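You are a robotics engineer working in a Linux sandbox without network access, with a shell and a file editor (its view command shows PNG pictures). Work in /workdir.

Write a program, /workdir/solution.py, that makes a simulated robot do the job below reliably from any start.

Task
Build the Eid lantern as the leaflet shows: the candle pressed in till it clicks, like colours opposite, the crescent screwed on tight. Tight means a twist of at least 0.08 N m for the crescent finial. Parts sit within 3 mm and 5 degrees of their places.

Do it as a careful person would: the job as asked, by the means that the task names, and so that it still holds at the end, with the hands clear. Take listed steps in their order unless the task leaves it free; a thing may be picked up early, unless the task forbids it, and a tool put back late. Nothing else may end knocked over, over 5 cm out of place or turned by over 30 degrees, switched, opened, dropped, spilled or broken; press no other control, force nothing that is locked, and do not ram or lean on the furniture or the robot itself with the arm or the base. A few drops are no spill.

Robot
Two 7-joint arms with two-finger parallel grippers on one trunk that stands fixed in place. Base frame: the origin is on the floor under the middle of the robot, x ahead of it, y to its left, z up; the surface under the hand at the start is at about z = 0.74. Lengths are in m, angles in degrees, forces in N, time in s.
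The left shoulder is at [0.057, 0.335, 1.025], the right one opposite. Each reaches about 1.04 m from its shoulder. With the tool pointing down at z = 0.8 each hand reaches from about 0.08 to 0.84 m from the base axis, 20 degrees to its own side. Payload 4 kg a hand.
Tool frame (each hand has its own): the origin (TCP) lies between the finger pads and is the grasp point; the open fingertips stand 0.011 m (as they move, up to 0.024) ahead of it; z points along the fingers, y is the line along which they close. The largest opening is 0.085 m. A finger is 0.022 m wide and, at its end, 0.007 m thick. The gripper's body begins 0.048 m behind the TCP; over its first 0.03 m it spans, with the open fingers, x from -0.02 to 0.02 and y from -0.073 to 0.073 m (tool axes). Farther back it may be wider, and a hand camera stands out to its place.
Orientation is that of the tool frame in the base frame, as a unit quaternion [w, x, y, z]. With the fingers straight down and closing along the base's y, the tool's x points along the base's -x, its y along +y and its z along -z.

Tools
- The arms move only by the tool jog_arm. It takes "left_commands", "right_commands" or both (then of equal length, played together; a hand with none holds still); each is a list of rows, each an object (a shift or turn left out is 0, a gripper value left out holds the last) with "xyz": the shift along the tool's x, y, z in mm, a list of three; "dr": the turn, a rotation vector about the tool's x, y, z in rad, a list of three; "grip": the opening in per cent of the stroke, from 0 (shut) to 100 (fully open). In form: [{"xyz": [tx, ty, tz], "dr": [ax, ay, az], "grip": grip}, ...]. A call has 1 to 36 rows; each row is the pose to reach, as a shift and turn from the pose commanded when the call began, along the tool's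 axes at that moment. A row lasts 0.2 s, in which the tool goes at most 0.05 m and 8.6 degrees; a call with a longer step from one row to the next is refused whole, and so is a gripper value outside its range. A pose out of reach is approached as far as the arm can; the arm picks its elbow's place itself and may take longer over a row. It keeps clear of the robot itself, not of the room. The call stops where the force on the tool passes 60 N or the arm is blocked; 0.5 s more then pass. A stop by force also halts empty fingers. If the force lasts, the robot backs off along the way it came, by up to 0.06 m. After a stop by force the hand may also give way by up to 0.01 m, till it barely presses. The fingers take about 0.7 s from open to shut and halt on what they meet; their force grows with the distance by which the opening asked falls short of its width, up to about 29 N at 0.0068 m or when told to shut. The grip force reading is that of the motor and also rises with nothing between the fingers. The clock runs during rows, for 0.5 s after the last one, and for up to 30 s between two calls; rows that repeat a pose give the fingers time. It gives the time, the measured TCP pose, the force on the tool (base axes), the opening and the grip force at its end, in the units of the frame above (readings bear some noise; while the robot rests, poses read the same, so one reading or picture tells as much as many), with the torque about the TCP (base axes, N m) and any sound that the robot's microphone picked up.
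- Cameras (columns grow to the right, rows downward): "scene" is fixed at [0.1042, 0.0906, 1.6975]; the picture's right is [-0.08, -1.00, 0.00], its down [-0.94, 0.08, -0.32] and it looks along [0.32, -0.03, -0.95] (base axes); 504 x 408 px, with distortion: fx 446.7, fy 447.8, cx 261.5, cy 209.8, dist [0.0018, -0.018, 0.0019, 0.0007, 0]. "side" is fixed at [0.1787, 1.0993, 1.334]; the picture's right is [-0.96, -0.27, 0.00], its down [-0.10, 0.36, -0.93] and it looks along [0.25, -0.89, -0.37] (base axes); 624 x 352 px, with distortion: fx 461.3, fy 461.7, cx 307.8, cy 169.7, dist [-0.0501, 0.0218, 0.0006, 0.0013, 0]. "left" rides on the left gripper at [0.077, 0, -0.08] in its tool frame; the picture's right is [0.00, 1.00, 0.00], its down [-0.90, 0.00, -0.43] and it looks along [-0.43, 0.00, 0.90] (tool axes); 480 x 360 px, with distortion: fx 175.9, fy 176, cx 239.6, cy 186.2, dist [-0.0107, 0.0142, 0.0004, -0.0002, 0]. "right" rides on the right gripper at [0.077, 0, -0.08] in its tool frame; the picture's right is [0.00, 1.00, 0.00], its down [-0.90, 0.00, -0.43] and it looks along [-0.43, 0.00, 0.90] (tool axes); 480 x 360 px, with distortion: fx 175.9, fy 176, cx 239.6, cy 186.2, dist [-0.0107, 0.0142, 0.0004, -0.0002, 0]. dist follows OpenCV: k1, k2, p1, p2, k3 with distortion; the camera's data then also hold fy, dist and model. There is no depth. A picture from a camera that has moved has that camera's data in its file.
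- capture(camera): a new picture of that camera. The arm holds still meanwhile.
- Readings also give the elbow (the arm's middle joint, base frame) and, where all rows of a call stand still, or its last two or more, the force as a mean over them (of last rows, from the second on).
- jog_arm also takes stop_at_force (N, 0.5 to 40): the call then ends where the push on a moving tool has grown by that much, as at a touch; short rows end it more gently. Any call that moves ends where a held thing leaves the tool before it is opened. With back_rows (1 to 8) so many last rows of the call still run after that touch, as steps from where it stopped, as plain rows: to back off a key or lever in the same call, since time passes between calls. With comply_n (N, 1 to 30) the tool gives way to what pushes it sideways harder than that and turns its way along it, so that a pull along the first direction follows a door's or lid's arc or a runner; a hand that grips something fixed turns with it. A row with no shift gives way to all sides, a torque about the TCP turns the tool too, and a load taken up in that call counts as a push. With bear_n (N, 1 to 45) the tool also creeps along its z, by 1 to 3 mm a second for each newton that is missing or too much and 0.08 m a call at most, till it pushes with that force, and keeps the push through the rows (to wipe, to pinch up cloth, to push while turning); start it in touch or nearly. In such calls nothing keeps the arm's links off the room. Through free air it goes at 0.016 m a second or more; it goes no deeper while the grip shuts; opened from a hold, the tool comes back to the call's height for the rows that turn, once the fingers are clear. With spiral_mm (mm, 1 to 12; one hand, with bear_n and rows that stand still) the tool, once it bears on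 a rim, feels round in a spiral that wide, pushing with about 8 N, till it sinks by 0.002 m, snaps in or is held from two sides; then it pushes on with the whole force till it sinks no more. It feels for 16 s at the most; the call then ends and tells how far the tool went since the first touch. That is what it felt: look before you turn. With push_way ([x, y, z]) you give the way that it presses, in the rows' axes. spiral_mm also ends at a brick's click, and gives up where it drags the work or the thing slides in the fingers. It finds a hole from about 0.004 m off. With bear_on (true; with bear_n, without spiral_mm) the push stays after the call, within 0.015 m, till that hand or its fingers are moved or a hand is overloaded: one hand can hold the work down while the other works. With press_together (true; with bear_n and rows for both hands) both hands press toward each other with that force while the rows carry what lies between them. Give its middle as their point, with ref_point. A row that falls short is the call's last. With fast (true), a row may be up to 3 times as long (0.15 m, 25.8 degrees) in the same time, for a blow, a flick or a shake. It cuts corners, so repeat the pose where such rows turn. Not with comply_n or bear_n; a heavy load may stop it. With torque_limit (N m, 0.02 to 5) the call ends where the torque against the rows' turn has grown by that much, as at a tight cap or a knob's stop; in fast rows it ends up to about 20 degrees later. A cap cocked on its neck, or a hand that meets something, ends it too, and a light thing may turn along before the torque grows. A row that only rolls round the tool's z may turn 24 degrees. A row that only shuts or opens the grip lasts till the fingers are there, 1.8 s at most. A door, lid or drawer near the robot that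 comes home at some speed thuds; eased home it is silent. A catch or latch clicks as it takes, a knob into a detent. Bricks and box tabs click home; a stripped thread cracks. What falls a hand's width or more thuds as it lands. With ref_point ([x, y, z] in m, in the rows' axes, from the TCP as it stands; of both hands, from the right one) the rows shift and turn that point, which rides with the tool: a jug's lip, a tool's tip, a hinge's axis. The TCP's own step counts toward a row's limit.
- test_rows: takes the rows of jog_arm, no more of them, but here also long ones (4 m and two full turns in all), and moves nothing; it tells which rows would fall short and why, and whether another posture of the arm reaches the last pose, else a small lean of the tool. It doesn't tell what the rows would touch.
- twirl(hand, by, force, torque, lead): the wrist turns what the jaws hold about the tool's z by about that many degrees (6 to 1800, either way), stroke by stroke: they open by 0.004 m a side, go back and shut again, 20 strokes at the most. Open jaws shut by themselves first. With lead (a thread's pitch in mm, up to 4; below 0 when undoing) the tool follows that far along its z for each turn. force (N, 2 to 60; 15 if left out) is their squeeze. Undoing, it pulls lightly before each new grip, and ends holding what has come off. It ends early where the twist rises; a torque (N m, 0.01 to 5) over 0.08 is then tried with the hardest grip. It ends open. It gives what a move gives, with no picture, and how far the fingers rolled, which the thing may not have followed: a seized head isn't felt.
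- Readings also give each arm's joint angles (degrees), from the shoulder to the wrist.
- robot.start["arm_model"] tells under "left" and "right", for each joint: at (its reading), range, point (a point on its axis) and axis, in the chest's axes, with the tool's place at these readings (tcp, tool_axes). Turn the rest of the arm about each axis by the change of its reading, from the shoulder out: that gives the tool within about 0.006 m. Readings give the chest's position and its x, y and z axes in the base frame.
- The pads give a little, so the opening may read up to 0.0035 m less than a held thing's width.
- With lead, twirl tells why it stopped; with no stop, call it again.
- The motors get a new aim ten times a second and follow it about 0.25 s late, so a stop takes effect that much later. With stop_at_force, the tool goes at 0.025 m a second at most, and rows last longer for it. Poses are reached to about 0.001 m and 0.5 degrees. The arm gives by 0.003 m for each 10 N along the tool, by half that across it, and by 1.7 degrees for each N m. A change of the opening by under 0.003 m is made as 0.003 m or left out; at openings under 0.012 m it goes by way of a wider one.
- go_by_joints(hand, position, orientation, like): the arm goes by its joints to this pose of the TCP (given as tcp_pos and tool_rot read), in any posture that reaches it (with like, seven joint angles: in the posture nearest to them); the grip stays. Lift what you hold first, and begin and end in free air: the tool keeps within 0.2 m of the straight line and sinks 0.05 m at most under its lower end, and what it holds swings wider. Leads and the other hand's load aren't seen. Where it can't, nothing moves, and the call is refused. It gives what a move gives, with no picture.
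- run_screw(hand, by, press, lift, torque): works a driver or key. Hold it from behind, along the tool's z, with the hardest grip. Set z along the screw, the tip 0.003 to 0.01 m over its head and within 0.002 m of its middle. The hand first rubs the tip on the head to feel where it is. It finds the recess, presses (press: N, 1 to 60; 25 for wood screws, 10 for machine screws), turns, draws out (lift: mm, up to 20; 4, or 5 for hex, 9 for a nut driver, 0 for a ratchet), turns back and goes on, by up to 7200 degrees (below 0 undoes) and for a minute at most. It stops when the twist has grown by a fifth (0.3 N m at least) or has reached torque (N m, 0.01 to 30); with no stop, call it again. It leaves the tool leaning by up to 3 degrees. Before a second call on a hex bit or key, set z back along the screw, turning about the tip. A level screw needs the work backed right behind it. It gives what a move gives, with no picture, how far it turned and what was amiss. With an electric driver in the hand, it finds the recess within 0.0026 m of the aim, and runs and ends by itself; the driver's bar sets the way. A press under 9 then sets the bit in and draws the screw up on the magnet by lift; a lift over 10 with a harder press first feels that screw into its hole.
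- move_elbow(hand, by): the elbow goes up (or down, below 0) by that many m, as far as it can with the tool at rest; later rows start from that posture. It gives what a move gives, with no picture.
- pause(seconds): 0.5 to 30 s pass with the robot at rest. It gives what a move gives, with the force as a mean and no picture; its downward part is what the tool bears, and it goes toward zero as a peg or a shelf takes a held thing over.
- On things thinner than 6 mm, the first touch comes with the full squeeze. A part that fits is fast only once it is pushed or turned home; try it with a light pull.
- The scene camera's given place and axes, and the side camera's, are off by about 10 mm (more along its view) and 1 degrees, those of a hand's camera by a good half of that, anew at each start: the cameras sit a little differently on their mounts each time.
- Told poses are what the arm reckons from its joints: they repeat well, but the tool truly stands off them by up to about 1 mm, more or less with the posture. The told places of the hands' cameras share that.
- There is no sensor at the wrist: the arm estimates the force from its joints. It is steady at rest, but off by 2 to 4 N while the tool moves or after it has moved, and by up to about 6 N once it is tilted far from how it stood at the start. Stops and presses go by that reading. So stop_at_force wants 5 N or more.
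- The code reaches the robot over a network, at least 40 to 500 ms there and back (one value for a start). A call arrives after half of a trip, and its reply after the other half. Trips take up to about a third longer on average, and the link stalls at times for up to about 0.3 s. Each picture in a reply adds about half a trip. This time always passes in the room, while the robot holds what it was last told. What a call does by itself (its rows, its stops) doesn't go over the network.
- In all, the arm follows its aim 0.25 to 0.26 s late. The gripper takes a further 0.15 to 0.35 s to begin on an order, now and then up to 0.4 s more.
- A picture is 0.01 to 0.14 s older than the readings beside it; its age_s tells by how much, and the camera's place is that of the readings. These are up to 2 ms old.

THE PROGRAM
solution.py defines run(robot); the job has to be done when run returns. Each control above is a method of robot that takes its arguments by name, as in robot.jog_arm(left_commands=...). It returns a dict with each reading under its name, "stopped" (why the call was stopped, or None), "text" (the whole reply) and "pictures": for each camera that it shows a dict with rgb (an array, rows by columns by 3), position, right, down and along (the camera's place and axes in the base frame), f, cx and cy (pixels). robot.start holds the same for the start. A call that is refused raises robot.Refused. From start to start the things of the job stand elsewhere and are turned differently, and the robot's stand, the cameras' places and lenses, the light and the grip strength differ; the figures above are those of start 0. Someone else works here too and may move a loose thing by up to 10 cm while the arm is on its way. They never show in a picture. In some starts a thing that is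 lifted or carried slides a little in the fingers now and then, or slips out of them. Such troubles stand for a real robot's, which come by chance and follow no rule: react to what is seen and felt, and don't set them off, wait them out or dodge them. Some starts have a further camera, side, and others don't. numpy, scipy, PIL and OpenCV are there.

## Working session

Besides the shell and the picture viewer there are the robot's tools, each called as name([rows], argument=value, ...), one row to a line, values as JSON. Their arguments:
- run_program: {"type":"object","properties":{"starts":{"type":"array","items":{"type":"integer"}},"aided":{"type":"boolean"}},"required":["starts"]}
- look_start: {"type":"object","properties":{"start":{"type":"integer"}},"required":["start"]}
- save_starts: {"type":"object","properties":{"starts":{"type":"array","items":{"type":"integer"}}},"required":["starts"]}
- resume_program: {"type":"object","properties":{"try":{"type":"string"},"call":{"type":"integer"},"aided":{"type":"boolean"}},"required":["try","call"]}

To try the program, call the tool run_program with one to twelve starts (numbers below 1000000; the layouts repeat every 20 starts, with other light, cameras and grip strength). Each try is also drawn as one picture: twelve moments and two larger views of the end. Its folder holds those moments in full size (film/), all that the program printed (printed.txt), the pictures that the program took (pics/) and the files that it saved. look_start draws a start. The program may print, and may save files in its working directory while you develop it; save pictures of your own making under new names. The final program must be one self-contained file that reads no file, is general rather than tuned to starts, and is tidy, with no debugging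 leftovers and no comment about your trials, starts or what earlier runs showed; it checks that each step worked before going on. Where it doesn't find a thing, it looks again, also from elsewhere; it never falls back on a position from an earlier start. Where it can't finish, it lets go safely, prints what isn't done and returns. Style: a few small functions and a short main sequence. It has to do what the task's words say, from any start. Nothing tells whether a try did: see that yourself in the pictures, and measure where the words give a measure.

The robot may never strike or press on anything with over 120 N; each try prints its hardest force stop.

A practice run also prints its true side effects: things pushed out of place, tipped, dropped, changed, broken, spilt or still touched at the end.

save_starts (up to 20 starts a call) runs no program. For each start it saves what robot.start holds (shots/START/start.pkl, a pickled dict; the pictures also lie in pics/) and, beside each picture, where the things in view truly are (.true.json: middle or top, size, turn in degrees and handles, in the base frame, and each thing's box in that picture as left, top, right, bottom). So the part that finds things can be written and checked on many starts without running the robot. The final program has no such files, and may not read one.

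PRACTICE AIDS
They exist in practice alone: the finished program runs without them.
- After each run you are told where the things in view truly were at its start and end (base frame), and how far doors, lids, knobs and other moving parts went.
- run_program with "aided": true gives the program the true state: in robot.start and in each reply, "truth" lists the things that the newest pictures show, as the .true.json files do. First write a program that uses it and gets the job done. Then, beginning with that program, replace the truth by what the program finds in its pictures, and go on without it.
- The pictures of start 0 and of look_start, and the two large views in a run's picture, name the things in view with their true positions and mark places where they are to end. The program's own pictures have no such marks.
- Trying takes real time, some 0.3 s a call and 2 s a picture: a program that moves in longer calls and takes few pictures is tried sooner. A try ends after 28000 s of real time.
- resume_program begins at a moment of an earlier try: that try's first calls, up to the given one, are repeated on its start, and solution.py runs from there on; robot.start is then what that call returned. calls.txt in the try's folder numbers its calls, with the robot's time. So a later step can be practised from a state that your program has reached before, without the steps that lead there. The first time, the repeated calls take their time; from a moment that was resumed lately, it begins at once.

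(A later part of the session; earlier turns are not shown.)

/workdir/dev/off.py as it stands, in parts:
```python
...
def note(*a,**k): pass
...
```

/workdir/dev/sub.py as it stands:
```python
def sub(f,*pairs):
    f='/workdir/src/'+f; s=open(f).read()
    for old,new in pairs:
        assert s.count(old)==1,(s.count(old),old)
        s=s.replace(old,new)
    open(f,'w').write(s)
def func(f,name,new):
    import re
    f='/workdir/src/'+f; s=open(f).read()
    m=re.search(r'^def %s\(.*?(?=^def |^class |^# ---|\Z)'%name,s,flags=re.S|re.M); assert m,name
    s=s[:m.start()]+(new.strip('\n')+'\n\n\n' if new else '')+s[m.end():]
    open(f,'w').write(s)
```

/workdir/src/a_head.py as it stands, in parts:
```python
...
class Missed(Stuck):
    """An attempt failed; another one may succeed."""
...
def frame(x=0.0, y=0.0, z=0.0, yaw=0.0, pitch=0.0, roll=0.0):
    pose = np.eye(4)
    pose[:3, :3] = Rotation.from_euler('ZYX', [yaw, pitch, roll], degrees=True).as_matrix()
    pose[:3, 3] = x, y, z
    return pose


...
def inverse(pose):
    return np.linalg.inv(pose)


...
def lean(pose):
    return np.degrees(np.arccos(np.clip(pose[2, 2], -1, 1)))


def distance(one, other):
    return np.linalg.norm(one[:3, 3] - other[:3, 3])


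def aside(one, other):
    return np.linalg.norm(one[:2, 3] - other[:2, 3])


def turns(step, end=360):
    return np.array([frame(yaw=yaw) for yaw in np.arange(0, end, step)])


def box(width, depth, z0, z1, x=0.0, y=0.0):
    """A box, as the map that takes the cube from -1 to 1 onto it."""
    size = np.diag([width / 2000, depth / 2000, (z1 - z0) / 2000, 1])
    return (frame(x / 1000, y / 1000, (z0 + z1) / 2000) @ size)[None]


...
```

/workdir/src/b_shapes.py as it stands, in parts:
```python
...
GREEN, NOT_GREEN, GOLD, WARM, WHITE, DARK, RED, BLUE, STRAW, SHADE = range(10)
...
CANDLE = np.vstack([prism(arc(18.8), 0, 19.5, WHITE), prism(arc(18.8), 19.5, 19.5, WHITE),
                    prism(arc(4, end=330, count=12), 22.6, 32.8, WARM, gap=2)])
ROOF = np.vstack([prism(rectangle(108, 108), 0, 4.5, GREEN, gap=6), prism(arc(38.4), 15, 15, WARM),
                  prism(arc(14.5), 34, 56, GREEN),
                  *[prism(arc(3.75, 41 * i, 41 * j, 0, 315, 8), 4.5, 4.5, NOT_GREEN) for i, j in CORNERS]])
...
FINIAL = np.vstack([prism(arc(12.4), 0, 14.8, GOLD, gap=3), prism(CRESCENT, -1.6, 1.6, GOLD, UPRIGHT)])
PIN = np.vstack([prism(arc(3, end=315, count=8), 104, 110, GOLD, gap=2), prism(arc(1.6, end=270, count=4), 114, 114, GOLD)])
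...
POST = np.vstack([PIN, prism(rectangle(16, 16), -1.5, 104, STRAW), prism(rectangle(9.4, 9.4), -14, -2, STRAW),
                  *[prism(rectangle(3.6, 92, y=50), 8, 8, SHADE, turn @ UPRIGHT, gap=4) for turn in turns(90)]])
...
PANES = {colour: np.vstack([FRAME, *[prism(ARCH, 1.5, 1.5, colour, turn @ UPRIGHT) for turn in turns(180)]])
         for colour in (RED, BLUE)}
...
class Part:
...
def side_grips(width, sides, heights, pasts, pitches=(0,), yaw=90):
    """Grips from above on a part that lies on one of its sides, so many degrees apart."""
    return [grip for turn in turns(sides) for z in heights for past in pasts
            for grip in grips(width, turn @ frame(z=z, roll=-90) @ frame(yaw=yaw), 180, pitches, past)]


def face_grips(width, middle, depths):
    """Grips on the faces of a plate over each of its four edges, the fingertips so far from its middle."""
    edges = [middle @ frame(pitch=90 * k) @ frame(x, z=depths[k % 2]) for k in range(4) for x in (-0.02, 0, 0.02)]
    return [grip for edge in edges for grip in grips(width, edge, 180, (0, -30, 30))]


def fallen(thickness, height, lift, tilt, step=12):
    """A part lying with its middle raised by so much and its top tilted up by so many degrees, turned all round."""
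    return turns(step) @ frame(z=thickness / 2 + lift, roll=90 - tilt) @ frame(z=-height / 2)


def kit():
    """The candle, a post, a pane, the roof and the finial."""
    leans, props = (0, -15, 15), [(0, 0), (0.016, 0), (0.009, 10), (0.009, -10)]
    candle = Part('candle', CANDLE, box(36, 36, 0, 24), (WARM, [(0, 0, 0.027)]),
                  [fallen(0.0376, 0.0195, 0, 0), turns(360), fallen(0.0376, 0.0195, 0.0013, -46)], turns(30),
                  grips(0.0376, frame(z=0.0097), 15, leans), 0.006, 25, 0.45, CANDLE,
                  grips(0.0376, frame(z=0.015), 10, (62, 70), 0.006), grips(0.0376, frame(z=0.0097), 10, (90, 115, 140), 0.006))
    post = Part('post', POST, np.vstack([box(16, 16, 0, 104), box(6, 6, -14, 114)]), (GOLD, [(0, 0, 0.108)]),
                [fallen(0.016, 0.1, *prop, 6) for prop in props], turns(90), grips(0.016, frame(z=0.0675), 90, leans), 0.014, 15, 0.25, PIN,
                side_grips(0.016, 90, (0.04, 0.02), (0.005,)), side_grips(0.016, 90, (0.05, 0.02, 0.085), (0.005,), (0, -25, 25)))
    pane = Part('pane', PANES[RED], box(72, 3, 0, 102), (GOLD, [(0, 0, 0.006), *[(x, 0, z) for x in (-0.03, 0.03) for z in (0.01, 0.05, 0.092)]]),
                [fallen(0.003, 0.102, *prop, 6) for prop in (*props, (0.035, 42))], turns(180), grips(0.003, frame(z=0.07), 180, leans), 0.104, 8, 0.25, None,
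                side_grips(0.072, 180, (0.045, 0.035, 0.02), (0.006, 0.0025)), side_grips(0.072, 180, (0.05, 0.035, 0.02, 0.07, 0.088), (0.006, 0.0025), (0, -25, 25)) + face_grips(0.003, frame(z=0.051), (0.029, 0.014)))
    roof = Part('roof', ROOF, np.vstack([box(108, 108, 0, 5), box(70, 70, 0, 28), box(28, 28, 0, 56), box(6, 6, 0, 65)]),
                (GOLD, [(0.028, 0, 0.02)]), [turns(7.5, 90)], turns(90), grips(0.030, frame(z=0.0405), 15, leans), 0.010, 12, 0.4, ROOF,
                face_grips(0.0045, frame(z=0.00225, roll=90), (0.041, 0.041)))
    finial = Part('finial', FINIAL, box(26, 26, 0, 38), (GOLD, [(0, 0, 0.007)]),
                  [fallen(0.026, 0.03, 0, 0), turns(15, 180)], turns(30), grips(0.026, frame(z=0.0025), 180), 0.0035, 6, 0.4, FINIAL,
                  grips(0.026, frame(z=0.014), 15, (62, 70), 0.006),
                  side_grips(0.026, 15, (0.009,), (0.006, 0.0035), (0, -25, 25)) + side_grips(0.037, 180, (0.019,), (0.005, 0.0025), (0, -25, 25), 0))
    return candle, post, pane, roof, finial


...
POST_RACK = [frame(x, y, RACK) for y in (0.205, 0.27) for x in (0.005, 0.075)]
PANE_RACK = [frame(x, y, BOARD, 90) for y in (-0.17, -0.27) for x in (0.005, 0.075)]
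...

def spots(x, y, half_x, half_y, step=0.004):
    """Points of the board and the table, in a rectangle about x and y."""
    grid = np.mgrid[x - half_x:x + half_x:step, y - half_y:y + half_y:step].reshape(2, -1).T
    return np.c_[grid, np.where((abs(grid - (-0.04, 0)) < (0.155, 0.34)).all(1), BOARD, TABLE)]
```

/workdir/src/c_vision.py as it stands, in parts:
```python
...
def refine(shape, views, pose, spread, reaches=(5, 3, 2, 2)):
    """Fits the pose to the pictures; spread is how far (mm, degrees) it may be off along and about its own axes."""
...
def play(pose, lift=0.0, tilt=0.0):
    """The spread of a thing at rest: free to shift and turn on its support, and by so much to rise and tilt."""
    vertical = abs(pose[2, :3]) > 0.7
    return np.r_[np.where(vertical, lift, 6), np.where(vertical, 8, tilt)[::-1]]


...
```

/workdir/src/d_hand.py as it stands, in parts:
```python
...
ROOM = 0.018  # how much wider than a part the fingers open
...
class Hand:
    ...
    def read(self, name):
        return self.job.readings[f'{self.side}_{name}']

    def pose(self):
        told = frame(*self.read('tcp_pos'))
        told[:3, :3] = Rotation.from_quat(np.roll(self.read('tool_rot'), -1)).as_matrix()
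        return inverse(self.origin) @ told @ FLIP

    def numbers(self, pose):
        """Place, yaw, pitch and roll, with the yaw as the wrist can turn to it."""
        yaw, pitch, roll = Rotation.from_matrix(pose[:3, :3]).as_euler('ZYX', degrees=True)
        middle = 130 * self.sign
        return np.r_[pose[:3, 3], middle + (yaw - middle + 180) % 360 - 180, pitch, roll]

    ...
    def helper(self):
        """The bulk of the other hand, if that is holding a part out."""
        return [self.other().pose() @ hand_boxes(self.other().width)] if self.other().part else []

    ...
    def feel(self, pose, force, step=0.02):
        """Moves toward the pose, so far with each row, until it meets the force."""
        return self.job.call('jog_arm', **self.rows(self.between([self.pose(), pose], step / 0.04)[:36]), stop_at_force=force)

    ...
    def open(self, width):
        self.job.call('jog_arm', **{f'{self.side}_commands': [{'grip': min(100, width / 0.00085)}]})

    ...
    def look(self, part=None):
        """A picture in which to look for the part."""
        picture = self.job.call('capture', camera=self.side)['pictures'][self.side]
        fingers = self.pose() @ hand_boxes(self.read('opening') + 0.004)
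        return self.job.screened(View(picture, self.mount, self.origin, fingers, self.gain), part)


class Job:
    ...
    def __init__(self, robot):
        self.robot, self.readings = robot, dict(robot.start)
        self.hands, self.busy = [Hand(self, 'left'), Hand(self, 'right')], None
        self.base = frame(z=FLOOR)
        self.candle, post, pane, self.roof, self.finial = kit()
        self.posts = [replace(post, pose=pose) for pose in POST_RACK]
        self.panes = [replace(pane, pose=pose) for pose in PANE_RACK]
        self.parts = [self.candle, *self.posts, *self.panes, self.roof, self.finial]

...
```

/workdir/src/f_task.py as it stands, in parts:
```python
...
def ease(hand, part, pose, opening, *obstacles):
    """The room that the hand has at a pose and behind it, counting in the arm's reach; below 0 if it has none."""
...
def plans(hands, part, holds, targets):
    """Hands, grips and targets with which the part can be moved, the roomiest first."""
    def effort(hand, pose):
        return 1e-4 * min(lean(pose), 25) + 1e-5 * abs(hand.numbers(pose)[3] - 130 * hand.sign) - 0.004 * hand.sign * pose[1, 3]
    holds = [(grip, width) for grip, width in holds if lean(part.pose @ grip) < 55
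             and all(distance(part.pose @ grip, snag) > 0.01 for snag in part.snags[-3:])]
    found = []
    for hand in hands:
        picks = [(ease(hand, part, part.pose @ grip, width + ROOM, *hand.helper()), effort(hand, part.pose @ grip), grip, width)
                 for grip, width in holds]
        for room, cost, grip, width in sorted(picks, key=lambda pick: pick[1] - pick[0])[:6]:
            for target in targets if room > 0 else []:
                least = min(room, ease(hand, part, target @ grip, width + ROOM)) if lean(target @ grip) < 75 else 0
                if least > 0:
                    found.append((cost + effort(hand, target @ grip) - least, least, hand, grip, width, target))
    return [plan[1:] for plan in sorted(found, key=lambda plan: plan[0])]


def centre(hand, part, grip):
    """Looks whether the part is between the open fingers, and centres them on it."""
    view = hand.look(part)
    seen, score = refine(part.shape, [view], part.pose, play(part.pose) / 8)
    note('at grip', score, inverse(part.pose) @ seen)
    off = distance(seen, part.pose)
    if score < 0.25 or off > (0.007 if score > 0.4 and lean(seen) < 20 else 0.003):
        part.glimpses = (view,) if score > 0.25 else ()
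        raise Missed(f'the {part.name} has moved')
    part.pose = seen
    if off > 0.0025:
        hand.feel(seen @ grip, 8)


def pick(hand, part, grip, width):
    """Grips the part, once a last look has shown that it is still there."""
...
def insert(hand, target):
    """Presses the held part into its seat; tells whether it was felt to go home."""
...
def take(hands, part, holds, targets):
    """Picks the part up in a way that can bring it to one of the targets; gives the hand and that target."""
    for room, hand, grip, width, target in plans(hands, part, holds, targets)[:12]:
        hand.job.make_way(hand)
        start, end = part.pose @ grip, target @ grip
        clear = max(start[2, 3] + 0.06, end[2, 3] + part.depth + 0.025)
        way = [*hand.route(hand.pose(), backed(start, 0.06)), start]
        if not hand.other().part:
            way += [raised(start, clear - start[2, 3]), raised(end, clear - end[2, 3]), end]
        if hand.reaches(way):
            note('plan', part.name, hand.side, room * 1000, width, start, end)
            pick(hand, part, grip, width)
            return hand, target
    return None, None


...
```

run_program(starts=[57,58,55], aided=true)

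```text
start 57: the program ran to its end; ended at 922 s after 364 calls; force stops 0; side effects: none; picture: runs/041_start57/film.png
truly, at the start (base frame, m): corner post middle [0.422, 0.327, 0.812], turned -90.0 degrees; corner post middle [0.422, 0.262, 0.812], turned -90.0 degrees; corner post middle [0.492, 0.327, 0.812], turned -90.0 degrees; corner post middle [0.492, 0.262, 0.812], turned -90.0 degrees; red window pane middle [0.422, -0.113, 0.797], turned -90.0 degrees; blue window pane middle [0.422, -0.213, 0.797], turned -90.0 degrees; red window pane middle [0.492, -0.213, 0.797], turned -90.0 degrees; blue window pane middle [0.492, -0.113, 0.797], turned -90.0 degrees; lantern roof middle [0.324, 0.286, 0.778], turned 122.0 degrees; battery candle middle [0.304, 0.051, 0.764], turned -149.0 degrees; crescent finial middle [0.213, -0.134, 0.753], turned 15.0 degrees; leaflet middle [0.708, -0.033, 0.873], turned -81.0 degrees; lantern base middle [0.417, 0.057, 0.759], turned -90.0 degrees; lantern jig middle [0.377, 0.057, 0.751], turned -90.0 degrees
truly, at the end (base frame, m): corner post middle [0.458, 0.097, 0.816], turned -90.0 degrees; corner post middle [0.457, 0.016, 0.816], turned -90.0 degrees; corner post middle [0.376, 0.099, 0.816], turned -90.0 degrees; corner post middle [0.375, 0.016, 0.816], turned -90.0 degrees; red window pane middle [0.458, 0.056, 0.817], turned -91.0 degrees; blue window pane middle [0.416, 0.016, 0.817], turned 180.0 degrees; red window pane middle [0.375, 0.057, 0.817], turned -91.0 degrees; blue window pane middle [0.418, 0.098, 0.817], turned 179.0 degrees; lantern roof middle [0.417, 0.057, 0.902], turned 89.0 degrees; battery candle middle [0.417, 0.057, 0.785], turned -151.0 degrees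; crescent finial middle [0.417, 0.057, 0.945], turned 58.0 degrees
The lantern is built.

start 58: the program ran to its end; ended at 1077 s after 434 calls; force stops 0; side effects: none; picture: runs/041_start58/film.png
truly, at the start (base frame, m): corner post middle [0.422, 0.227, 0.812], turned -90.0 degrees; corner post middle [0.422, 0.162, 0.812], turned -90.0 degrees; corner post middle [0.492, 0.227, 0.812], turned -90.0 degrees; corner post middle [0.492, 0.162, 0.812], turned -90.0 degrees; red window pane middle [0.422, -0.213, 0.797], turned -90.0 degrees; blue window pane middle [0.422, -0.313, 0.797], turned -90.0 degrees; red window pane middle [0.492, -0.313, 0.797], turned -90.0 degrees; blue window pane middle [0.492, -0.213, 0.797], turned -90.0 degrees; lantern roof middle [0.283, 0.192, 0.778], turned 139.0 degrees; battery candle middle [0.236, 0.033, 0.764], turned -64.0 degrees; crescent finial middle [0.388, -0.178, 0.759], turned -8.0 degrees; lantern base middle [0.417, -0.043, 0.759], turned -90.0 degrees; lantern jig middle [0.377, -0.043, 0.751], turned -90.0 degrees; leaflet middle [0.702, 0.016, 0.873], turned -98.0 degrees
truly, at the end (base frame, m): corner post middle [0.457, -0.003, 0.816], turned 89.0 degrees; corner post middle [0.456, -0.085, 0.816], turned -91.0 degrees; corner post middle [0.375, -0.002, 0.816], turned -91.0 degrees; corner post middle [0.374, -0.084, 0.816], turned -91.0 degrees; red window pane middle [0.457, -0.045, 0.817], turned -92.0 degrees; blue window pane middle [0.415, -0.084, 0.817], turned 178.0 degrees; red window pane middle [0.375, -0.043, 0.817], turned -92.0 degrees; blue window pane middle [0.416, -0.002, 0.817], turned 178.0 degrees; lantern roof middle [0.416, -0.043,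 0.902], turned 178.0 degrees; battery candle middle [0.416, -0.043, 0.785], turned -66.0 degrees; crescent finial middle [0.416, -0.043, 0.945], turned -64.0 degrees
The lantern is built.

start 55: the program ran to its end; ended at 757 s after 313 calls; force stops 0; side effects: none; picture: runs/041_start55/film.png
truly, at the start (base frame, m): corner post middle [0.472, 0.277, 0.812], turned -90.0 degrees; corner post middle [0.472, 0.212, 0.812], turned -90.0 degrees; corner post middle [0.542, 0.277, 0.812], turned -90.0 degrees; corner post middle [0.542, 0.212, 0.812], turned -90.0 degrees; red window pane middle [0.472, -0.163, 0.797], turned -90.0 degrees; blue window pane middle [0.472, -0.263, 0.797], turned -90.0 degrees; red window pane middle [0.542, -0.263, 0.797], turned -90.0 degrees; blue window pane middle [0.542, -0.163, 0.797], turned -90.0 degrees; lantern roof middle [0.348, 0.233, 0.778], turned -144.0 degrees; battery candle middle [0.276, -0.081, 0.764], turned -159.0 degrees; crescent finial middle [0.312, -0.023, 0.759], turned 3.0 degrees; lantern base middle [0.467, 0.007, 0.759], turned -90.0 degrees; lantern jig middle [0.427, 0.007, 0.751], turned -90.0 degrees; leaflet middle [0.749, 0.068, 0.873], turned -97.0 degrees
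truly, at the end (base frame, m): corner post middle [0.507, 0.048, 0.816], turned 179.0 degrees; corner post middle [0.506, -0.034, 0.816], turned -90.0 degrees; corner post middle [0.426, 0.049, 0.816], turned -91.0 degrees; corner post middle [0.424, -0.033, 0.816], turned -91.0 degrees; red window pane middle [0.507, 0.006, 0.817], turned -91.0 degrees; blue window pane middle [0.465, -0.034, 0.817], turned 179.0 degrees; red window pane middle [0.425, 0.008, 0.817], turned -91.0 degrees; blue window pane middle [0.466, 0.048, 0.817], turned 179.0 degrees; lantern roof middle [0.466, 0.007, 0.902], turned 179.0 degrees; battery candle middle [0.466, 0.007, 0.785], turned -160.0 degrees; crescent finial middle [0.466, 0.007, 0.945], turned -66.0 degrees
The lantern is built.
```

```bash
cd /workdir; cp -r src src_041; grep -n "MISS\|RIM\|PUSH AGAIN\|shove " runs/041_*/log.txt | cut -c1-200; awk '/TRY call.*finial/{c++} c>=1' runs/041_start57/log.txt | cut -c1-200 | head -50; grep -c . runs/041_start58/log.txt; grep -n "TRY\|base now" runs/041_start58/log.txt | cut -c1-100
```

```text
runs/041_start55/log.txt:91: 286 #44 MISS the right arm stopped short (stopped in row 4 (right hand): the held thing left the tool; the commanded pose is now the measured one) 
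runs/041_start55/log.txt:108: 330 #50 PUSH AGAIN 
runs/041_start55/log.txt:111: 332 #51 PUSH AGAIN 
runs/041_start55/log.txt:114: 335 #52 PUSH AGAIN 
runs/041_start57/log.txt:88: 273 #43 PUSH AGAIN 
runs/041_start57/log.txt:91: 275 #44 PUSH AGAIN 
runs/041_start57/log.txt:94: 277 #45 PUSH AGAIN 
runs/041_start57/log.txt:129: 378 #59 MISS the right arm stopped short (stopped in row 4 (right hand): the held thing left the tool; the commanded pose is now the measured one) 
runs/041_start57/log.txt:161: 509 #71 MISS the finial has moved 
runs/041_start57/log.txt:169: 561 #74 MISS the fingers missed the finial 
runs/041_start57/log.txt:179: 614 #78 MISS the finial does not go in 
runs/041_start58/log.txt:31: 111 #22 MISS the candle has moved 
runs/041_start58/log.txt:70: 212 #37 MISS the left arm stopped short (stopped in row 8 (left hand): the held thing left the tool; the commanded pose is now the measured one) 
runs/041_start58/log.txt:116: 380 #56 PUSH AGAIN 
runs/041_start58/log.txt:119: 382 #57 PUSH AGAIN 
runs/041_start58/log.txt:122: 385 #58 PUSH AGAIN 
runs/041_start58/log.txt:131: 406 #62 MISS the right arm stopped short (stopped in row 5 (right hand): the held thing left the tool; the commanded pose is now the measured one) 
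runs/041_start58/log.txt:199: 674 #88 MISS the fingers missed the finial 
runs/041_start58/log.txt:217: 752 #95 MISS the finial has moved 
runs/041_start58/log.txt:224: 782 #98 MISS the finial has moved 
runs/041_start58/log.txt:238: 833 #102 MISS the left arm stopped short (None) 
 459 #68 TRY call 259 finial 
 469 #70 tilted 0.526 [-213.4 -173.2 749.4 18.6 -43.9 84.9] 
 469 #70 tumble [29.0 36.5 30.2 28.9 46.6 46.3 32.6] [-202.0 -205.8 744.6 8.9 -46.8 -79.2] 
 469 #70 inspect finial 0.466 [-213.4 -173.2 749.4 18.6 -43.9 84.9]  TRUE [-209.0 -192.0 753.0] y16.0 t89
 494 #70 plan finial left 15 0.037 [-215.0 -192.0 769.4 -163.7 18.9 3.9] [-154.3 -0.5 778.8 120.0 5.0 0.0] 
 509 #71 at grip 0.753 [-3.8 -0.0 1.7 -0.0 1.7 -0.0] 
 509 #71 MISS the finial has moved 
 509 #71 TRY call 271 finial 
 521 #73 tilted 0.561 [-214.3 -175.4 752.8 18.6 -45.1 88.1] 
 521 #73 tumble [49.9 41.2 39.6 27.9 30.7 19.5 50.1 62.0 27.9] [-209.1 -187.4 755.1 -155.3 23.8 102.8] 
 521 #73 inspect finial 0.62 [-215.3 -175.6 747.5 -161.0 44.4 -85.8]  TRUE [-209.0 -192.0 753.0] y16.0 t89
 549 #73 plan finial left 15 0.037 [-216.7 -194.7 767.2 -162.9 19.4 3.2] [-154.3 -0.5 778.8 120.0 5.0 0.0] 
 560 #74 at grip 0.735 [-0.2 0.0 -0.5 -0.0 -0.1 0.0] 
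 561 #74 gripped 0.0273 [-0.0 -0.8 0.0 -0.0 0.0 0.0] 
 561 #74 MISS the fingers missed the finial 
 563 #74 TRY call 285 finial 
 578 #76 tilted 0.436 [-211.8 -180.2 756.1 25.4 9.5 94.1] 
 578 #76 tumble [35.3 25.7 19.0 24.9 37.6 62.0 21.0] [-194.8 -212.3 748.6 178.7 60.6 54.6] 
 578 #76 inspect finial 0.62 [-209.9 -179.0 754.7 -166.5 62.7 -98.4]  TRUE [-204.0 -198.0 753.0] y21.0 t90
 598 #76 plan finial left 15 0.026 [-207.2 -188.8 771.5 110.9 -3.8 -3.0] [-150.0 6.0 776.5 90.0 0.0 0.0] 
 607 #77 at grip 0.538 [-0.0 0.8 2.6 -0.0 0.0 4.8] 
 610 #77 gripped 0.0261 [0.1 0.1 -0.2 -0.0 0.0 0.0] 
 612 #78 hold 0.599 [-0.4 -0.3 0.0 -3.8 0.0 0.0]  TRUE [-150.0 -2.0 799.0] y1.0 t90
 614 #78 lower 20 [-17.0 -10.1 0.4 -3.9 -0.1 -0.1] True False [1.0 1.6 2.6]  TRUE [-151.0 1.0 759.0] y-4.0 t89
 614 #78 MISS the finial does not go in 
 616 #78 TRY call 303 finial 
 623 #80 tilted 0.676 [-147.5 18.3 755.9 1.6 -44.5 80.7] 
 623 #80 tumble [56.0 42.8 41.1 42.8 61.6 61.6 27.5] [-152.4 -16.8 768.5 -1.5 -32.5 -102.4] 
 623 #80 inspect finial 0.616 [-147.5 18.3 755.9 1.6 -44.5 80.7]  TRUE [-149.0 1.0 759.0] y-3.0 t89
 633 #82 tilted 0.664 [-147.9 18.5 756.8 -0.3 -45.1 84.0] 
 633 #82 tumble [38.6 42.2 39.5 42.7 60.4 60.5 24.2] [-152.5 -15.7 768.9 0.7 -25.3 -109.4] 
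 633 #82 inspect finial 0.605 [-147.9 18.5 756.8 -0.4 -45.1 84.0]  TRUE [-149.0 1.0 759.0] y-3.0 t89
 633 #82 plan finial left 12.5 0.026 [-149.6 -2.5 773.8 85.5 -23.8 -0.3] [-139.1 170.9 768.2 45.0 62.0 0.0] 
 648 #83 at grip 0.516 [-0.0 0.0 0.3 0.0 1.1 -0.1] 
 650 #83 gripped 0.0255 [0.4 0.4 0.1 -0.0 0.0 0.0] 
 656 #84 hold 0.524 [1.6 0.9 0.0 -0.1 0.0 0.0]  TRUE [-149.0 162.0 804.0] y-1.0 t3
 657 #84 lower 20 [0.4 -0.8 20.3 -0.3 0.1 -0.3] False False [-0.2 1.7 1.4]  TRUE [-150.0 160.0 784.0] y-1.0 t3
 660 #84 lower 11 [-0.2 0.5 11.4 -0.3 0.1 -0.3] False False [-0.9 1.8 0.7]  TRUE [-151.0 161.0 775.0] y-1.0 t3
 662 #84 lower -5 [-0.1 0.6 1.5 -0.3 0.1 -0.3] True False [-1.8 1.7 3.0]  TRUE [-150.0 161.0 766.0] y-1.0 t3
 664 #84 TRY call 325 finial 
 672 #86 tilted 0.619 [-150.8 160.7 747.7 -3.5 1.0 0.4] 
 672 #86 tumble [36.2 28.2 53.5 61.5 55.9 56.0 55.0] [-150.7 160.4 762.7 -44.8 0.6 -178.7] 
 672 #86 inspect finial 0.615 [-150.5 160.7 746.0 -1.2 0.0 0.0]  TRUE [-150.0 161.0 765.0] y-1.0 t0
 683 #86 plan finial right 10.7 0.026 [-150.5 160.7 772.0 178.8 0.0 0.0] [-0.3 -0.4 958.0 -120.0 0.0 0.0] 
 693 #87 at grip 0.646 [0.7 1.2 0.0 -1.4 0.0 0.0] 
 696 #87 gripped 0.0261 [1.4 -0.0 0.8 0.0 0.0 0.0] 
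 700 #88 hold 0.663 [-0.1 -0.1 -0.0 -0.9 0.0 0.0]  TRUE [0.0 -1.0 979.0] y59.0 t0
 700 #88 base now 0.701 [-0.1 -1.4 -0.0 0.2 0.0 0.0] 
 701 #88 lower 7.5 [-0.8 0.1 7.7 -1.4 -0.1 0.1] False False [1.7 -1.5 1.0]  TRUE [0.0 -2.0 958.0] y59.0 t0
 704 #88 lower -1.5 [0.7 0.3 0.8 -1.4 -0.0 0.3] False False [0.3 -1.4 3.6]  TRUE [0.0 -1.0 951.0] y59.0 t0
259
26:  94 #19 TRY call 44 candle 
32: 111 #22 TRY call 55 candle 
40: 133 #26 base now 0.846 [-0.1 -0.2 0.0 -0.1 0.0 0.0] 
44: 141 #26 TRY call 72 post 
50: 159 #30 base now 0.714 [-0.9 0.3 0.0 0.0 0.0 0.0] 
54: 167 #30 TRY call 89 post 
60: 185 #34 base now 0.691 [-0.9 0.5 0.0 -0.2 0.0 0.0] 
64: 193 #34 TRY call 106 post 
71: 213 #37 TRY call 119 post 
90: 304 #48 base now 0.742 [-0.8 0.5 0.0 -0.0 0.0 0.0] 
94: 313 #48 TRY call 158 post 
101: 342 #52 base now 0.632 [-0.4 -0.1 0.0 -0.2 0.0 0.0] 
105: 350 #52 TRY call 176 red pane 
110: 370 #55 base now 0.541 [-0.3 0.1 0.0 -0.3 0.0 0.0] 
123: 386 #58 TRY call 199 red pane 
126: 391 #60 TRY call 204 red pane 
132: 407 #62 TRY call 216 red pane 
147: 487 #69 base now 0.443 [-1.2 0.3 0.0 -0.3 0.0 0.0] 
152: 499 #69 TRY call 251 red pane 
156: 504 #71 TRY call 256 blue pane 
161: 541 #74 base now 0.51 [-1.7 0.2 0.0 -0.3 0.0 0.0] 
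166: 554 #74 TRY call 274 blue pane 
169: 566 #76 TRY call 280 blue pane 
174: 588 #79 base now 0.291 [-2.5 0.4 0.0 -0.4 0.0 0.0] 
179: 601 #79 TRY call 298 blue pane 
183: 605 #81 TRY call 303 roof 
193: 649 #85 TRY call 323 finial 
200: 676 #88 TRY call 335 finial 
211: 730 #92 TRY call 354 finial 
218: 752 #95 TRY call 365 finial 
225: 782 #98 TRY call 376 finial 
236: 827 #102 TRY call 394 finial 
239: 833 #102 TRY call 396 finial 
247: 855 #106 base now 0.716 [-2.3 0.7 0.0 -0.2 0.0 0.0] 
256:1063 #106 TRY call 428 finial 
```

```bash
cd /workdir && sed -n 105,125p runs/041_start58/log.txt | cut -c1-190; echo; sed -n 193,246p runs/041_start58/log.txt | cut -c1-190; echo; sed -n 80,97p runs/041_start57/log.txt | cut -c1-190; grep -c "PUSH AGAIN" runs/039_*/log.txt
```

```text
 350 #52 TRY call 176 red pane 
 359 #54 inspect red pane 0.648 [4.9 -170.0 746.0 89.9 0.0 0.0]  TRUE [5.0 -170.0 797.0] y-90.0 t0
 359 #54 plan red pane right 15 0.003 [4.9 -170.0 840.5 -90.1 0.0 0.0] [40.6 -0.3 860.5 -90.2 0.0 0.0] 
 366 #54 gripped 0.0029 [0.6 -0.0 0.5 0.0 0.0 0.0] 
 370 #55 hold 0.589 [0.0 0.7 0.0 -0.0 0.0 0.0]  TRUE [40.0 0.0 941.0] y-90.0 t0
 370 #55 base now 0.541 [-0.3 0.1 0.0 -0.3 0.0 0.0] 
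 371 #55 lower 108 [-0.6 -0.1 107.9 0.1 0.2 -0.2] False False [0.1 1.6 -0.1]  TRUE [40.0 -1.0 921.0] y-90.0 t0
 374 #55 lower 99 [-0.1 -0.3 99.5 0.1 0.2 -0.2] False False [1.6 1.1 0.9]  TRUE [41.0 0.0 912.0] y-90.0 t0
 378 #55 lower 10 [0.2 0.6 9.4 0.1 0.2 -0.3] False False [1.3 2.0 0.2]  TRUE [40.0 0.0 822.0] y-90.0 t0
 380 #55 lower -8 [0.6 0.1 4.2 0.1 0.1 -0.2] True False [-0.2 2.6 0.8]  TRUE [40.0 0.0 817.0] y-90.0 t0
 380 #56 hold 0.384 [0.0 0.2 -0.0 -0.0 0.0 0.0]  TRUE [40.0 0.0 817.0] y-90.0 t0
 380 #56 PUSH AGAIN 
 382 #56 lower -13 [0.6 -0.7 4.4 0.1 0.1 -0.2] True False [0.7 1.4 1.4]  TRUE [41.0 0.0 817.0] y-90.0 t0
 382 #57 hold 0.434 [0.0 0.0 0.0 -0.0 0.0 0.0]  TRUE [41.0 0.0 817.0] y-90.0 t0
 382 #57 PUSH AGAIN 
 385 #57 lower -18 [0.8 0.0 2.5 0.1 -0.1 -0.2] True False [0.3 2.0 -0.4]  TRUE [41.0 0.0 817.0] y-90.0 t0
 385 #58 hold 0.389 [0.0 -1.4 0.0 0.0 0.0 0.0]  TRUE [41.0 0.0 817.0] y-90.0 t0
 385 #58 PUSH AGAIN 
 386 #58 TRY call 199 red pane 
 391 #60 inspect red pane 0.494 [40.0 0.6 766.0 89.5 0.0 0.0]  TRUE [40.0 0.0 817.0] y-90.0 t0
 391 #60 pins [77.4 76.8] 

 649 #85 TRY call 323 finial 
 655 #87 tilted 0.66 [-26.4 -116.1 757.9 -9.2 1.1 85.6] 
 655 #87 inspect finial 0.669 [-26.4 -116.0 759.0 -8.9 5.2 89.9]  TRUE [-30.0 -135.0 759.0] y-8.0 t90
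 655 #87 plan finial right 12.4 0.037 [-19.4 -136.3 776.2 171.0 -30.2 0.1] [-147.4 156.5 778.8 -120.0 5.0 0.0] 
 672 #88 at grip 0.576 [0.8 0.0 0.2 0.0 -0.7 -0.0] 
 674 #88 gripped 0.0279 [0.8 0.2 0.0 -0.0 0.0 -0.0] 
 674 #88 MISS the fingers missed the finial 
 676 #88 TRY call 335 finial 
 684 #90 tilted 0.664 [-27.9 -118.1 757.6 -4.5 8.5 84.9] 
 684 #90 tumble [66.6 65.9 40.6 30.1 60.4 60.3 29.7] [-31.3 -155.8 760.3 171.8 -11.2 95.4] 
 684 #90 inspect finial 0.666 [-27.6 -117.7 759.0 -4.8 0.1 90.0]  TRUE [-29.0 -137.0 759.0] y-5.0 t90
 703 #90 plan finial left 8.62 0.037 [-29.1 -136.6 778.8 175.2 -0.1 -0.0] [-153.5 158.0 778.8 120.0 0.0 0.0] 
 713 #91 at grip 0.446 [-0.5 0.0 0.7 0.0 1.1 -0.0] 
 715 #91 gripped 0.0376 [-0.6 0.6 0.0 0.0 0.0 0.0] 
 720 #92 hold 0.698 [-2.8 -3.3 0.0 -13.1 0.0 0.0]  TRUE [-154.0 158.0 799.0] y-59.0 t90
 722 #92 lower 20 [0.6 19.3 0.3 -13.3 -0.1 0.2] False False [-1.2 -1.4 0.4]  TRUE [-154.0 155.0 782.0] y-59.0 t90
 724 #92 lower 11 [-0.1 11.7 0.1 -13.3 -0.1 0.2] False False [-1.8 -1.1 -0.3]  TRUE [-154.0 156.0 774.0] y-59.0 t90
 727 #92 lower -5 [-0.3 -3.1 0.3 -13.3 -0.1 0.2] False False [-1.5 -0.3 5.4]  TRUE [-154.0 156.0 759.0] y-59.0 t90
 730 #92 TRY call 354 finial 
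 735 #94 tilted 0.676 [-136.4 165.6 762.5 -58.4 12.4 99.1] 
 735 #94 tumble [66.7 56.7 40.8 41.4 61.6 61.7 26.9] [-161.6 150.8 764.9 -60.8 0.2 -71.6] 
 735 #94 inspect finial 0.667 [-136.3 166.3 759.0 -58.7 14.2 90.2]  TRUE [-154.0 156.0 759.0] y-59.0 t90
 735 #94 plan finial left 12.5 0.026 [-155.5 154.9 774.4 31.6 -28.2 -0.9] [-139.1 170.9 768.2 45.0 62.0 -0.0] 
 752 #95 at grip 0.459 [-0.7 0.0 3.8 -0.0 0.7 -0.0] 
 752 #95 MISS the finial has moved 
 752 #95 TRY call 365 finial 
 759 #97 tilted 0.594 [-136.5 166.6 757.3 -58.4 11.3 89.5] 
 759 #97 tumble [46.4 45.6 46.4 35.5 30.0 34.1 53.4 60.7 33.2] [-156.1 154.3 755.8 121.8 -3.7 83.7] 
 759 #97 inspect finial 0.607 [-136.4 165.8 762.0 122.1 -10.7 -99.7]  TRUE [-154.0 156.0 759.0] y-59.0 t90
 759 #97 plan finial left 8.81 0.026 [-158.1 154.5 773.5 32.7 -37.5 -5.2] [-139.1 170.9 768.2 45.0 62.0 0.0] 
 782 #98 at grip 0.276 [-0.4 -0.0 3.1 -0.0 2.0 -0.0] 
 782 #98 MISS the finial has moved 
 782 #98 TRY call 376 finial 
 791 #100 tilted 0.582 [-136.2 166.5 757.7 121.6 -15.3 -93.6] 
 791 #100 tumble [49.0 49.1 17.1 29.4 30.7 13.6 52.2 61.1 34.6] [-158.2 154.3 751.0 -59.5 11.1 -78.4] 
 791 #100 inspect finial 0.611 [-136.3 166.3 758.9 -58.2 14.6 95.1]  TRUE [-154.0 156.0 759.0] y-59.0 t90
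 791 #100 plan finial left 11.8 0.026 [-156.5 154.5 772.4 30.7 -32.9 -0.4] [-139.1 170.9 768.2 45.0 62.0 -0.0] 
 812 #101 at grip 0.397 [-0.2 0.0 1.9 0.0 -0.9 -0.0] 
 814 #101 gripped 0.0256 [0.0 -0.2 1.9 0.0 0.0 0.0] 
 819 #102 hold 0.592 [0.6 -0.4 0.0 -6.0 0.0 0.0]  TRUE [-150.0 159.0 806.0] y-52.0 t5
 821 #102 lower 20 [-0.7 0.7 20.2 -6.1 -0.2 -0.1] False False [-0.5 -2.3 -1.0]  TRUE [-150.0 161.0 786.0] y-52.0 t5
 824 #102 lower 11 [0.3 0.1 11.3 -6.1 -0.2 -0.1] False False [-1.1 -0.7 -2.4]  TRUE [-150.0 160.0 777.0] y-52.0 t5
 826 #102 lower -5 [-0.1 0.0 0.4 -5.9 -0.2 0.0] True False [0.1 -2.5 0.6]  TRUE [-150.0 160.0 766.0] y-52.0 t5
 827 #102 TRY call 394 finial 
 833 #102 short [2.5 -42.3 0.8 -43.5 28.1 0.0] [-141.1 264.2 870.0 140.0 0.0 0.0] [-54.3 44.8 -87.7 145.2 58.3 25.3 5.6] 
 833 #102 MISS the left arm stopped short (None) 
 833 #102 TRY call 396 finial 
 839 #104 tilted 0.67 [-150.0 160.0 744.5 127.4 -0.6 -0.6] 
 839 #104 tumble [32.7 29.7 67.5 67.5 61.0 61.3 63.4] [-149.7 159.9 759.8 -63.3 0.2 178.2] 
 839 #104 inspect finial 0.675 [-150.0 159.8 746.0 129.3 0.0 0.0]  TRUE [-151.0 159.0 765.0] y-53.0 t0
 839 #104 plan finial left 10.7 0.026 [-150.0 159.8 772.0 129.3 0.0 0.0] [-1.7 0.2 958.0 119.7 0.0 0.0] 
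 850 #105 at grip 0.654 [-0.3 0.2 0.0 -2.8 0.0 0.0] 
 852 #105 gripped 0.026 [-0.0 0.0 -0.2 0.0 0.0 0.0] 
 855 #106 hold 0.659 [0.7 0.3 0.0 -2.9 0.0 0.0]  TRUE [-2.0 1.0 978.0] y-62.0 t0

 259 #41 gripped 0.0027 [-0.6 0.0 -0.3 0.0 0.0 0.0] 
 262 #42 hold 0.597 [0.0 -0.6 0.0 0.0 0.0 0.0]  TRUE [41.0 -1.0 942.0] y-90.0 t0
 262 #42 base now 0.478 [0.5 -0.7 -0.0 -0.0 0.0 0.0] 
 264 #42 lower 108 [-0.2 0.1 107.9 0.0 0.1 0.1] False False [1.1 -0.7 0.3]  TRUE [42.0 -1.0 921.0] y-90.0 t0
 266 #42 lower 99 [-0.1 -0.2 99.2 0.0 0.1 0.1] False False [0.7 -0.1 0.9]  TRUE [42.0 -1.0 912.0] y-90.0 t0
 270 #42 lower 10 [0.6 -0.1 10.1 0.0 0.1 0.1] False False [0.6 1.3 0.7]  TRUE [42.0 0.0 823.0] y-90.0 t0
 273 #42 lower -8 [0.3 -0.2 3.7 0.0 0.2 0.0] True False [-0.8 -0.3 2.0]  TRUE [42.0 0.0 817.0] y-90.0 t0
 273 #43 hold 0.37 [0.0 0.2 0.0 -0.0 0.0 -0.0]  TRUE [42.0 0.0 817.0] y-90.0 t0
 273 #43 PUSH AGAIN 
 275 #43 lower -13 [0.1 -0.2 3.6 0.1 0.2 0.1] True False [-1.1 -1.5 0.7]  TRUE [42.0 0.0 817.0] y-90.0 t0
 275 #44 hold 0.369 [0.0 -0.0 0.0 -0.0 0.0 -0.0]  TRUE [42.0 0.0 817.0] y-90.0 t0
 275 #44 PUSH AGAIN 
 277 #44 lower -18 [-0.1 -0.5 3.8 0.1 0.2 0.1] True False [0.0 -1.6 -0.1]  TRUE [42.0 -1.0 817.0] y-90.0 t0
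 277 #45 hold 0.368 [0.0 -0.0 0.0 -0.0 0.0 0.0]  TRUE [42.0 -1.0 817.0] y-90.0 t0
 277 #45 PUSH AGAIN 
 279 #45 TRY call 155 red pane 
 284 #47 inspect red pane 0.456 [41.2 -0.8 765.8 90.1 0.0 0.0]  TRUE [42.0 -1.0 817.0] y-90.0 t0
 284 #47 pins [75.7 76.2] 
runs/039_start39/log.txt:0
runs/039_start50/log.txt:0
runs/039_start51/log.txt:3
runs/039_start52/log.txt:0
runs/039_start53/log.txt:0
runs/039_start55/log.txt:0
runs/039_start56/log.txt:0
runs/039_start57/log.txt:3
runs/039_start58/log.txt:3
runs/039_start74/log.txt:0
```

```bash
cd /workdir && python3 - <<'E'
import sys; sys.path.insert(0,'dev')
from sub import *
func('f_task.py','centre','''
def centre(hand, part):
    """Looks whether the part is between the open fingers, and centres them on it."""
    view, before = hand.look(part), part.pose
    seen, score = refine(part.shape, [view], before, play(before) / 8)
    note('at grip', score, inverse(before) @ seen)
    if score < 0.25 or distance(seen, before) > (0.003 if score < 0.4 else 0.007 if lean(seen) < 20 else 0.0045):
        part.glimpses = (view,) if score > 0.25 else ()
        raise Missed(f'the {part.name} has moved')
    part.pose = seen
    if aside(seen, before) > 0.0025:
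        hand.feel(frame(*(seen - before)[:2, 3]) @ hand.pose(), 8)
''')
sub('f_task.py',('centre(hand, part, grip)','centre(hand, part)'))
func('f_task.py','plans','''
def effort(hand, pose):
    """What speaks against a pose, on the scale of a clearance: its lean, the wrist's turn, reaching across."""
    turn = abs(hand.numbers(pose)[3] - 130 * hand.sign)
    return 1e-4 * min(lean(pose), 25) + 1e-5 * turn - 0.004 * hand.sign * pose[1, 3]


def plans(hands, part, holds, targets):
    """Hands, grips, widths and targets with which the part can be moved; roomy and narrow grips first."""
    holds = [(part.pose @ grip, grip, width) for grip, width in holds]
    holds = [hold for hold in holds if lean(hold[0]) < 55 and all(distance(hold[0], snag) > 0.01 for snag in part.snags[-3:])]
    found = []
    for hand in hands:
        picks = [(ease(hand, part, pose, width + ROOM, *hand.helper()),
                  effort(hand, pose) + 0.01 * (width > part.grips[0][1]), grip, width) for pose, grip, width in holds]
        for room, cost, grip, width in sorted(picks, key=lambda pick: pick[1] - pick[0] + (pick[0] <= 0))[:6]:
            for target in targets if room > 0 else []:
                end = target @ grip
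                if lean(end) < 75 and (least := min(room, ease(hand, part, end, width + ROOM))) > 0:
                    found.append((cost + effort(hand, end) - least, hand, grip, width, target))
    return [plan[1:] for plan in sorted(found, key=lambda plan: plan[0])]
''')
sub('f_task.py',('for room, hand, grip, width, target in plans','for hand, grip, width, target in plans'),("hand.side, room * 1000, width","hand.side, width"))
func('b_shapes.py','kit','''
LEANS, TILTS = (0, -15, 15), (0, -25, 25)
PROPS = [(0, 0), (0.016, 0), (0.009, 10), (0.009, -10)]  # lift and tilt of a part that lies flat or on the jig


def new_candle():
    return Part(
        'candle', CANDLE, box(36, 36, 0, 24), telltale=(WARM, [(0, 0, 0.027)]), marks=CANDLE, sure=0.45,
        rests=[fallen(0.0376, 0.0195, 0, 0), turns(360), fallen(0.0376, 0.0195, 0.0013, -46)],
        alike=turns(30), depth=0.006, push=25,
        grips=grips(0.0376, frame(z=0.0097), 15, LEANS),
        righting=grips(0.0376, frame(z=0.015), 10, (62, 70), 0.006),
        shifting=grips(0.0376, frame(z=0.0097), 10, (90, 115, 140), 0.006))


def new_post(pose):
    return Part(
        'post', POST, np.vstack([box(16, 16, 0, 104), box(6, 6, -14, 114)]), telltale=(GOLD, [(0, 0, 0.108)]),
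        marks=PIN, sure=0.25, rests=[fallen(0.016, 0.1, *prop, 6) for prop in PROPS],
        alike=turns(90), depth=0.014, push=15, pose=pose,
        grips=grips(0.016, frame(z=0.0675), 90, LEANS),
        righting=side_grips(0.016, 90, (0.04, 0.02), (0.005,)),
        shifting=side_grips(0.016, 90, (0.05, 0.02, 0.085), (0.005,), TILTS))


def new_pane(pose):
    rim = [(0, 0, 0.006), *[(x, 0, z) for x in (-0.03, 0.03) for z in (0.01, 0.05, 0.092)]]
    return Part(
        'pane', PANES[RED], box(72, 3, 0, 102), telltale=(GOLD, rim), sure=0.25,
        rests=[fallen(0.003, 0.102, *prop, 6) for prop in (*PROPS, (0.035, 42))],
        alike=turns(180), depth=0.104, push=8, pose=pose,
        grips=grips(0.003, frame(z=0.07), 180, LEANS),
        righting=side_grips(0.072, 180, (0.045, 0.035, 0.02), (0.006, 0.0025)),
        shifting=(side_grips(0.072, 180, (0.05, 0.035, 0.02, 0.07, 0.088), (0.006, 0.0025), TILTS)
                  + face_grips(0.003, frame(z=0.051), (0.029, 0.014))))


def new_roof():
    return Part(
        'roof', ROOF, np.vstack([box(108, 108, 0, 5), box(70, 70, 0, 28), box(28, 28, 0, 56), box(6, 6, 0, 65)]),
        telltale=(GOLD, [(0.028, 0, 0.02)]), marks=ROOF, sure=0.4, rests=[turns(7.5, 90)],
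        alike=turns(90), depth=0.010, push=12,
        grips=grips(0.030, frame(z=0.0405), 15, LEANS),
        righting=face_grips(0.0045, frame(z=0.00225, roll=90), (0.041, 0.041)))


def new_finial():
    return Part(
        'finial', FINIAL, box(26, 26, 0, 38), telltale=(GOLD, [(0, 0, 0.007)]), marks=FINIAL, sure=0.4,
        rests=[fallen(0.026, 0.03, 0, 0), turns(15, 180)],
        alike=turns(30), depth=0.0035, push=6,
        grips=grips(0.026, frame(z=0.0025), 180),
        righting=grips(0.026, frame(z=0.014), 15, (62, 70), 0.006),
        shifting=(side_grips(0.026, 15, (0.009,), (0.006, 0.0035), TILTS)
                  + side_grips(0.037, 180, (0.019,), (0.005, 0.0025), yaw=0)))
''')
sub('b_shapes.py',('''def kit():''' if False else 'LEANS, TILTS = (0, -15, 15), (0, -25, 25)','LEANS, TILTS = (0, -15, 15), (0, -25, 25)  # pitches of the hand on a part that stands, or lies'))
E
grep -n "SEATS = " -A 12 src/b_shapes.py | head -30; sed -n '/^def fallen/,/^def new_candle/p' src/b_shapes.py
```

```text
def fallen(thickness, height, lift, tilt, step=12):
    """A part lying with its middle raised by so much and its top tilted up by so many degrees, turned all round."""
    return turns(step) @ frame(z=thickness / 2 + lift, roll=90 - tilt) @ frame(z=-height / 2)


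LEANS, TILTS = (0, -15, 15), (0, -25, 25)  # pitches of the hand on a part that stands, or lies
PROPS = [(0, 0), (0.016, 0), (0.009, 10), (0.009, -10)]  # lift and tilt of a part that lies flat or on the jig


def new_candle():
```

```bash
cd /workdir && python3 - <<'E'
import sys; sys.path.insert(0,'dev')
from sub import *
old=open('src_041/b_shapes.py').read(); block=old[old.index('SEATS = '):old.index('def spots')]
sub('b_shapes.py',('def spots',block+'def spots'))
sub('d_hand.py',('''        self.candle, post, pane, self.roof, self.finial = kit()
        self.posts = [replace(post, pose=pose) for pose in POST_RACK]
        self.panes = [replace(pane, pose=pose) for pose in PANE_RACK]
''','''        self.candle, self.roof, self.finial = new_candle(), new_roof(), new_finial()
        self.posts, self.panes = list(map(new_post, POST_RACK)), list(map(new_pane, PANE_RACK))
'''))
E
grep -n "kit()" -r dev/*.py | head; python3 dev/mk.py final; awk 'length>120{print FILENAME":"FNR": "$0}' solution.py | cut -d: -f2- ; python3 -m pyflakes solution.py; python3 -m pycodestyle --version
```

```text
dev/e_tum3.py:3:candle,post,pane,roof,finial=kit()
dev/e_tumble.py:4:candle,post,pane,roof,finial=kit()
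1247 lines
89:     return boxes * np.concatenate([1 + by / np.linalg.norm(boxes[..., :3], axis=1), np.ones((len(boxes), 1))], 1)[:, None]
156: PIN = np.vstack([prism(arc(3, end=315, count=8), 104, 110, GOLD, gap=2), prism(arc(1.6, end=270, count=4), 114, 114, GOLD)])
402:         plane = unit(across - offset[:, None] * point * (across ** 2).sum(1, keepdims=True) / (point ** 2).sum(1, keepdims=True))
446:     shakes = np.array([frame(x, y, 0, yaw) for x, y, yaw in itertools.product((-0.0014, 0, 0.0014), (-0.0014, 0, 0.0014), (-5, 0, 5))])
451:         ways, places = np.nonzero(view.colour(colour, apply(inverse(view.pose), bare + points)) > 0.6) if len(bare) else ([], [])
459:         found += [refine(part.shape, [view], pose, play(pose), (3, 2, 2)) for pose in best(part.shape, [view], poses, 0, 1)]
485:     poses[:, :3, 3] = CHANCE.choice(cloud, len(poses)) - (poses[:, :3, :3] @ CHANCE.choice(points, len(poses))[..., None])[..., 0]
609:         return self.job.call('jog_arm', **self.rows(self.between([self.pose(), pose], step / 0.04)[:36]), stop_at_force=force)
623:         self.job.call('go_by_joints', hand=self.side, position=high[:3, 3].tolist(), orientation=quaternion.tolist(), like=POSTURE)
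673:         return [self.screened(view, part).without([twin.pose @ swollen(twin.boxes, 0.002)[0] for twin in twins]) for view in views]
716:     for reach, yaw, pitch, roll, off in [(0.30, 5, 0, 0, (15, 0)), (0.16, 5, 0, 0, (15, 0)), (0.22, 60, -15, 0, (10, 20)),
746:             redness.append(np.sum(view.colour(RED, points) > 1) - np.sum(view.colour(BLUE, points) > 1) if len(points) else 0)
769:             guesses = [search(part, views[-1].without(swollen(views[-1].things, 0.002)), places[part.may_be_at(places)])]
771:                 guesses += [guess for guess in tumble(part, views, space) if part.may_be_at((guess[0] @ part.boxes)[:1, :3, 3])]
788:     pairs = [[frame(*points.mean(0), yaw * hand.sign) @ frame(0.06, side * 0.45 * (rise + 0.08), rise) for side in (-1, 1)]
811:     """Measures the part near where it was last seen; gives the views if it is still there, and else what they tell of its pose."""
818:         found = [refine(part.shape, views, raised(part.pose, by), (1, 1, 3, 8 if part is job.finial else 1, 0, 0)) for by in (0, 0.006)]
822:         guesses = [search(replace(part, rests=[rests]), view, spots(*before[:2], 0.03, 0.03))[0] for rests in part.rests[:2] for view in views]
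824:         found = [refine(part.shape, views, pose, play(pose) + np.r_[0, 0, 0, spin]) for pose in guesses if pose is not None]
856:             score = refine(other.shape, [job.screened(view, other) for view in views], other.pose, play(other.pose) / 6)[1]
887:     holds = [hold for hold in holds if lean(hold[0]) < 55 and all(distance(hold[0], snag) > 0.01 for snag in part.snags[-3:])]
979:     """Brings the held part past the rim over a place in the jig, feeling round for it; gives that place as last seen."""
1107:         targets += [raised(target @ frame(z=0.051) @ slant @ frame(z=-0.051), rise) for target in targets[::5] for slant, rise in slants]
1133:     for (pitch, roll), level, yaw in itertools.product([(0, 0), (0, 20), (0, -20), (-20, 0), (20, 0)], (TABLE, BOARD, RACK, FLOOR), range(0, 360, 30)):
1144:         for stroke, hand in itertools.product(strokes(part, way, length), sorted(job.hands, key=lambda hand: -hand.sign * part.middle()[1])):
python3.13: No module named pyflakes
python3.13: No module named pycodestyle
```

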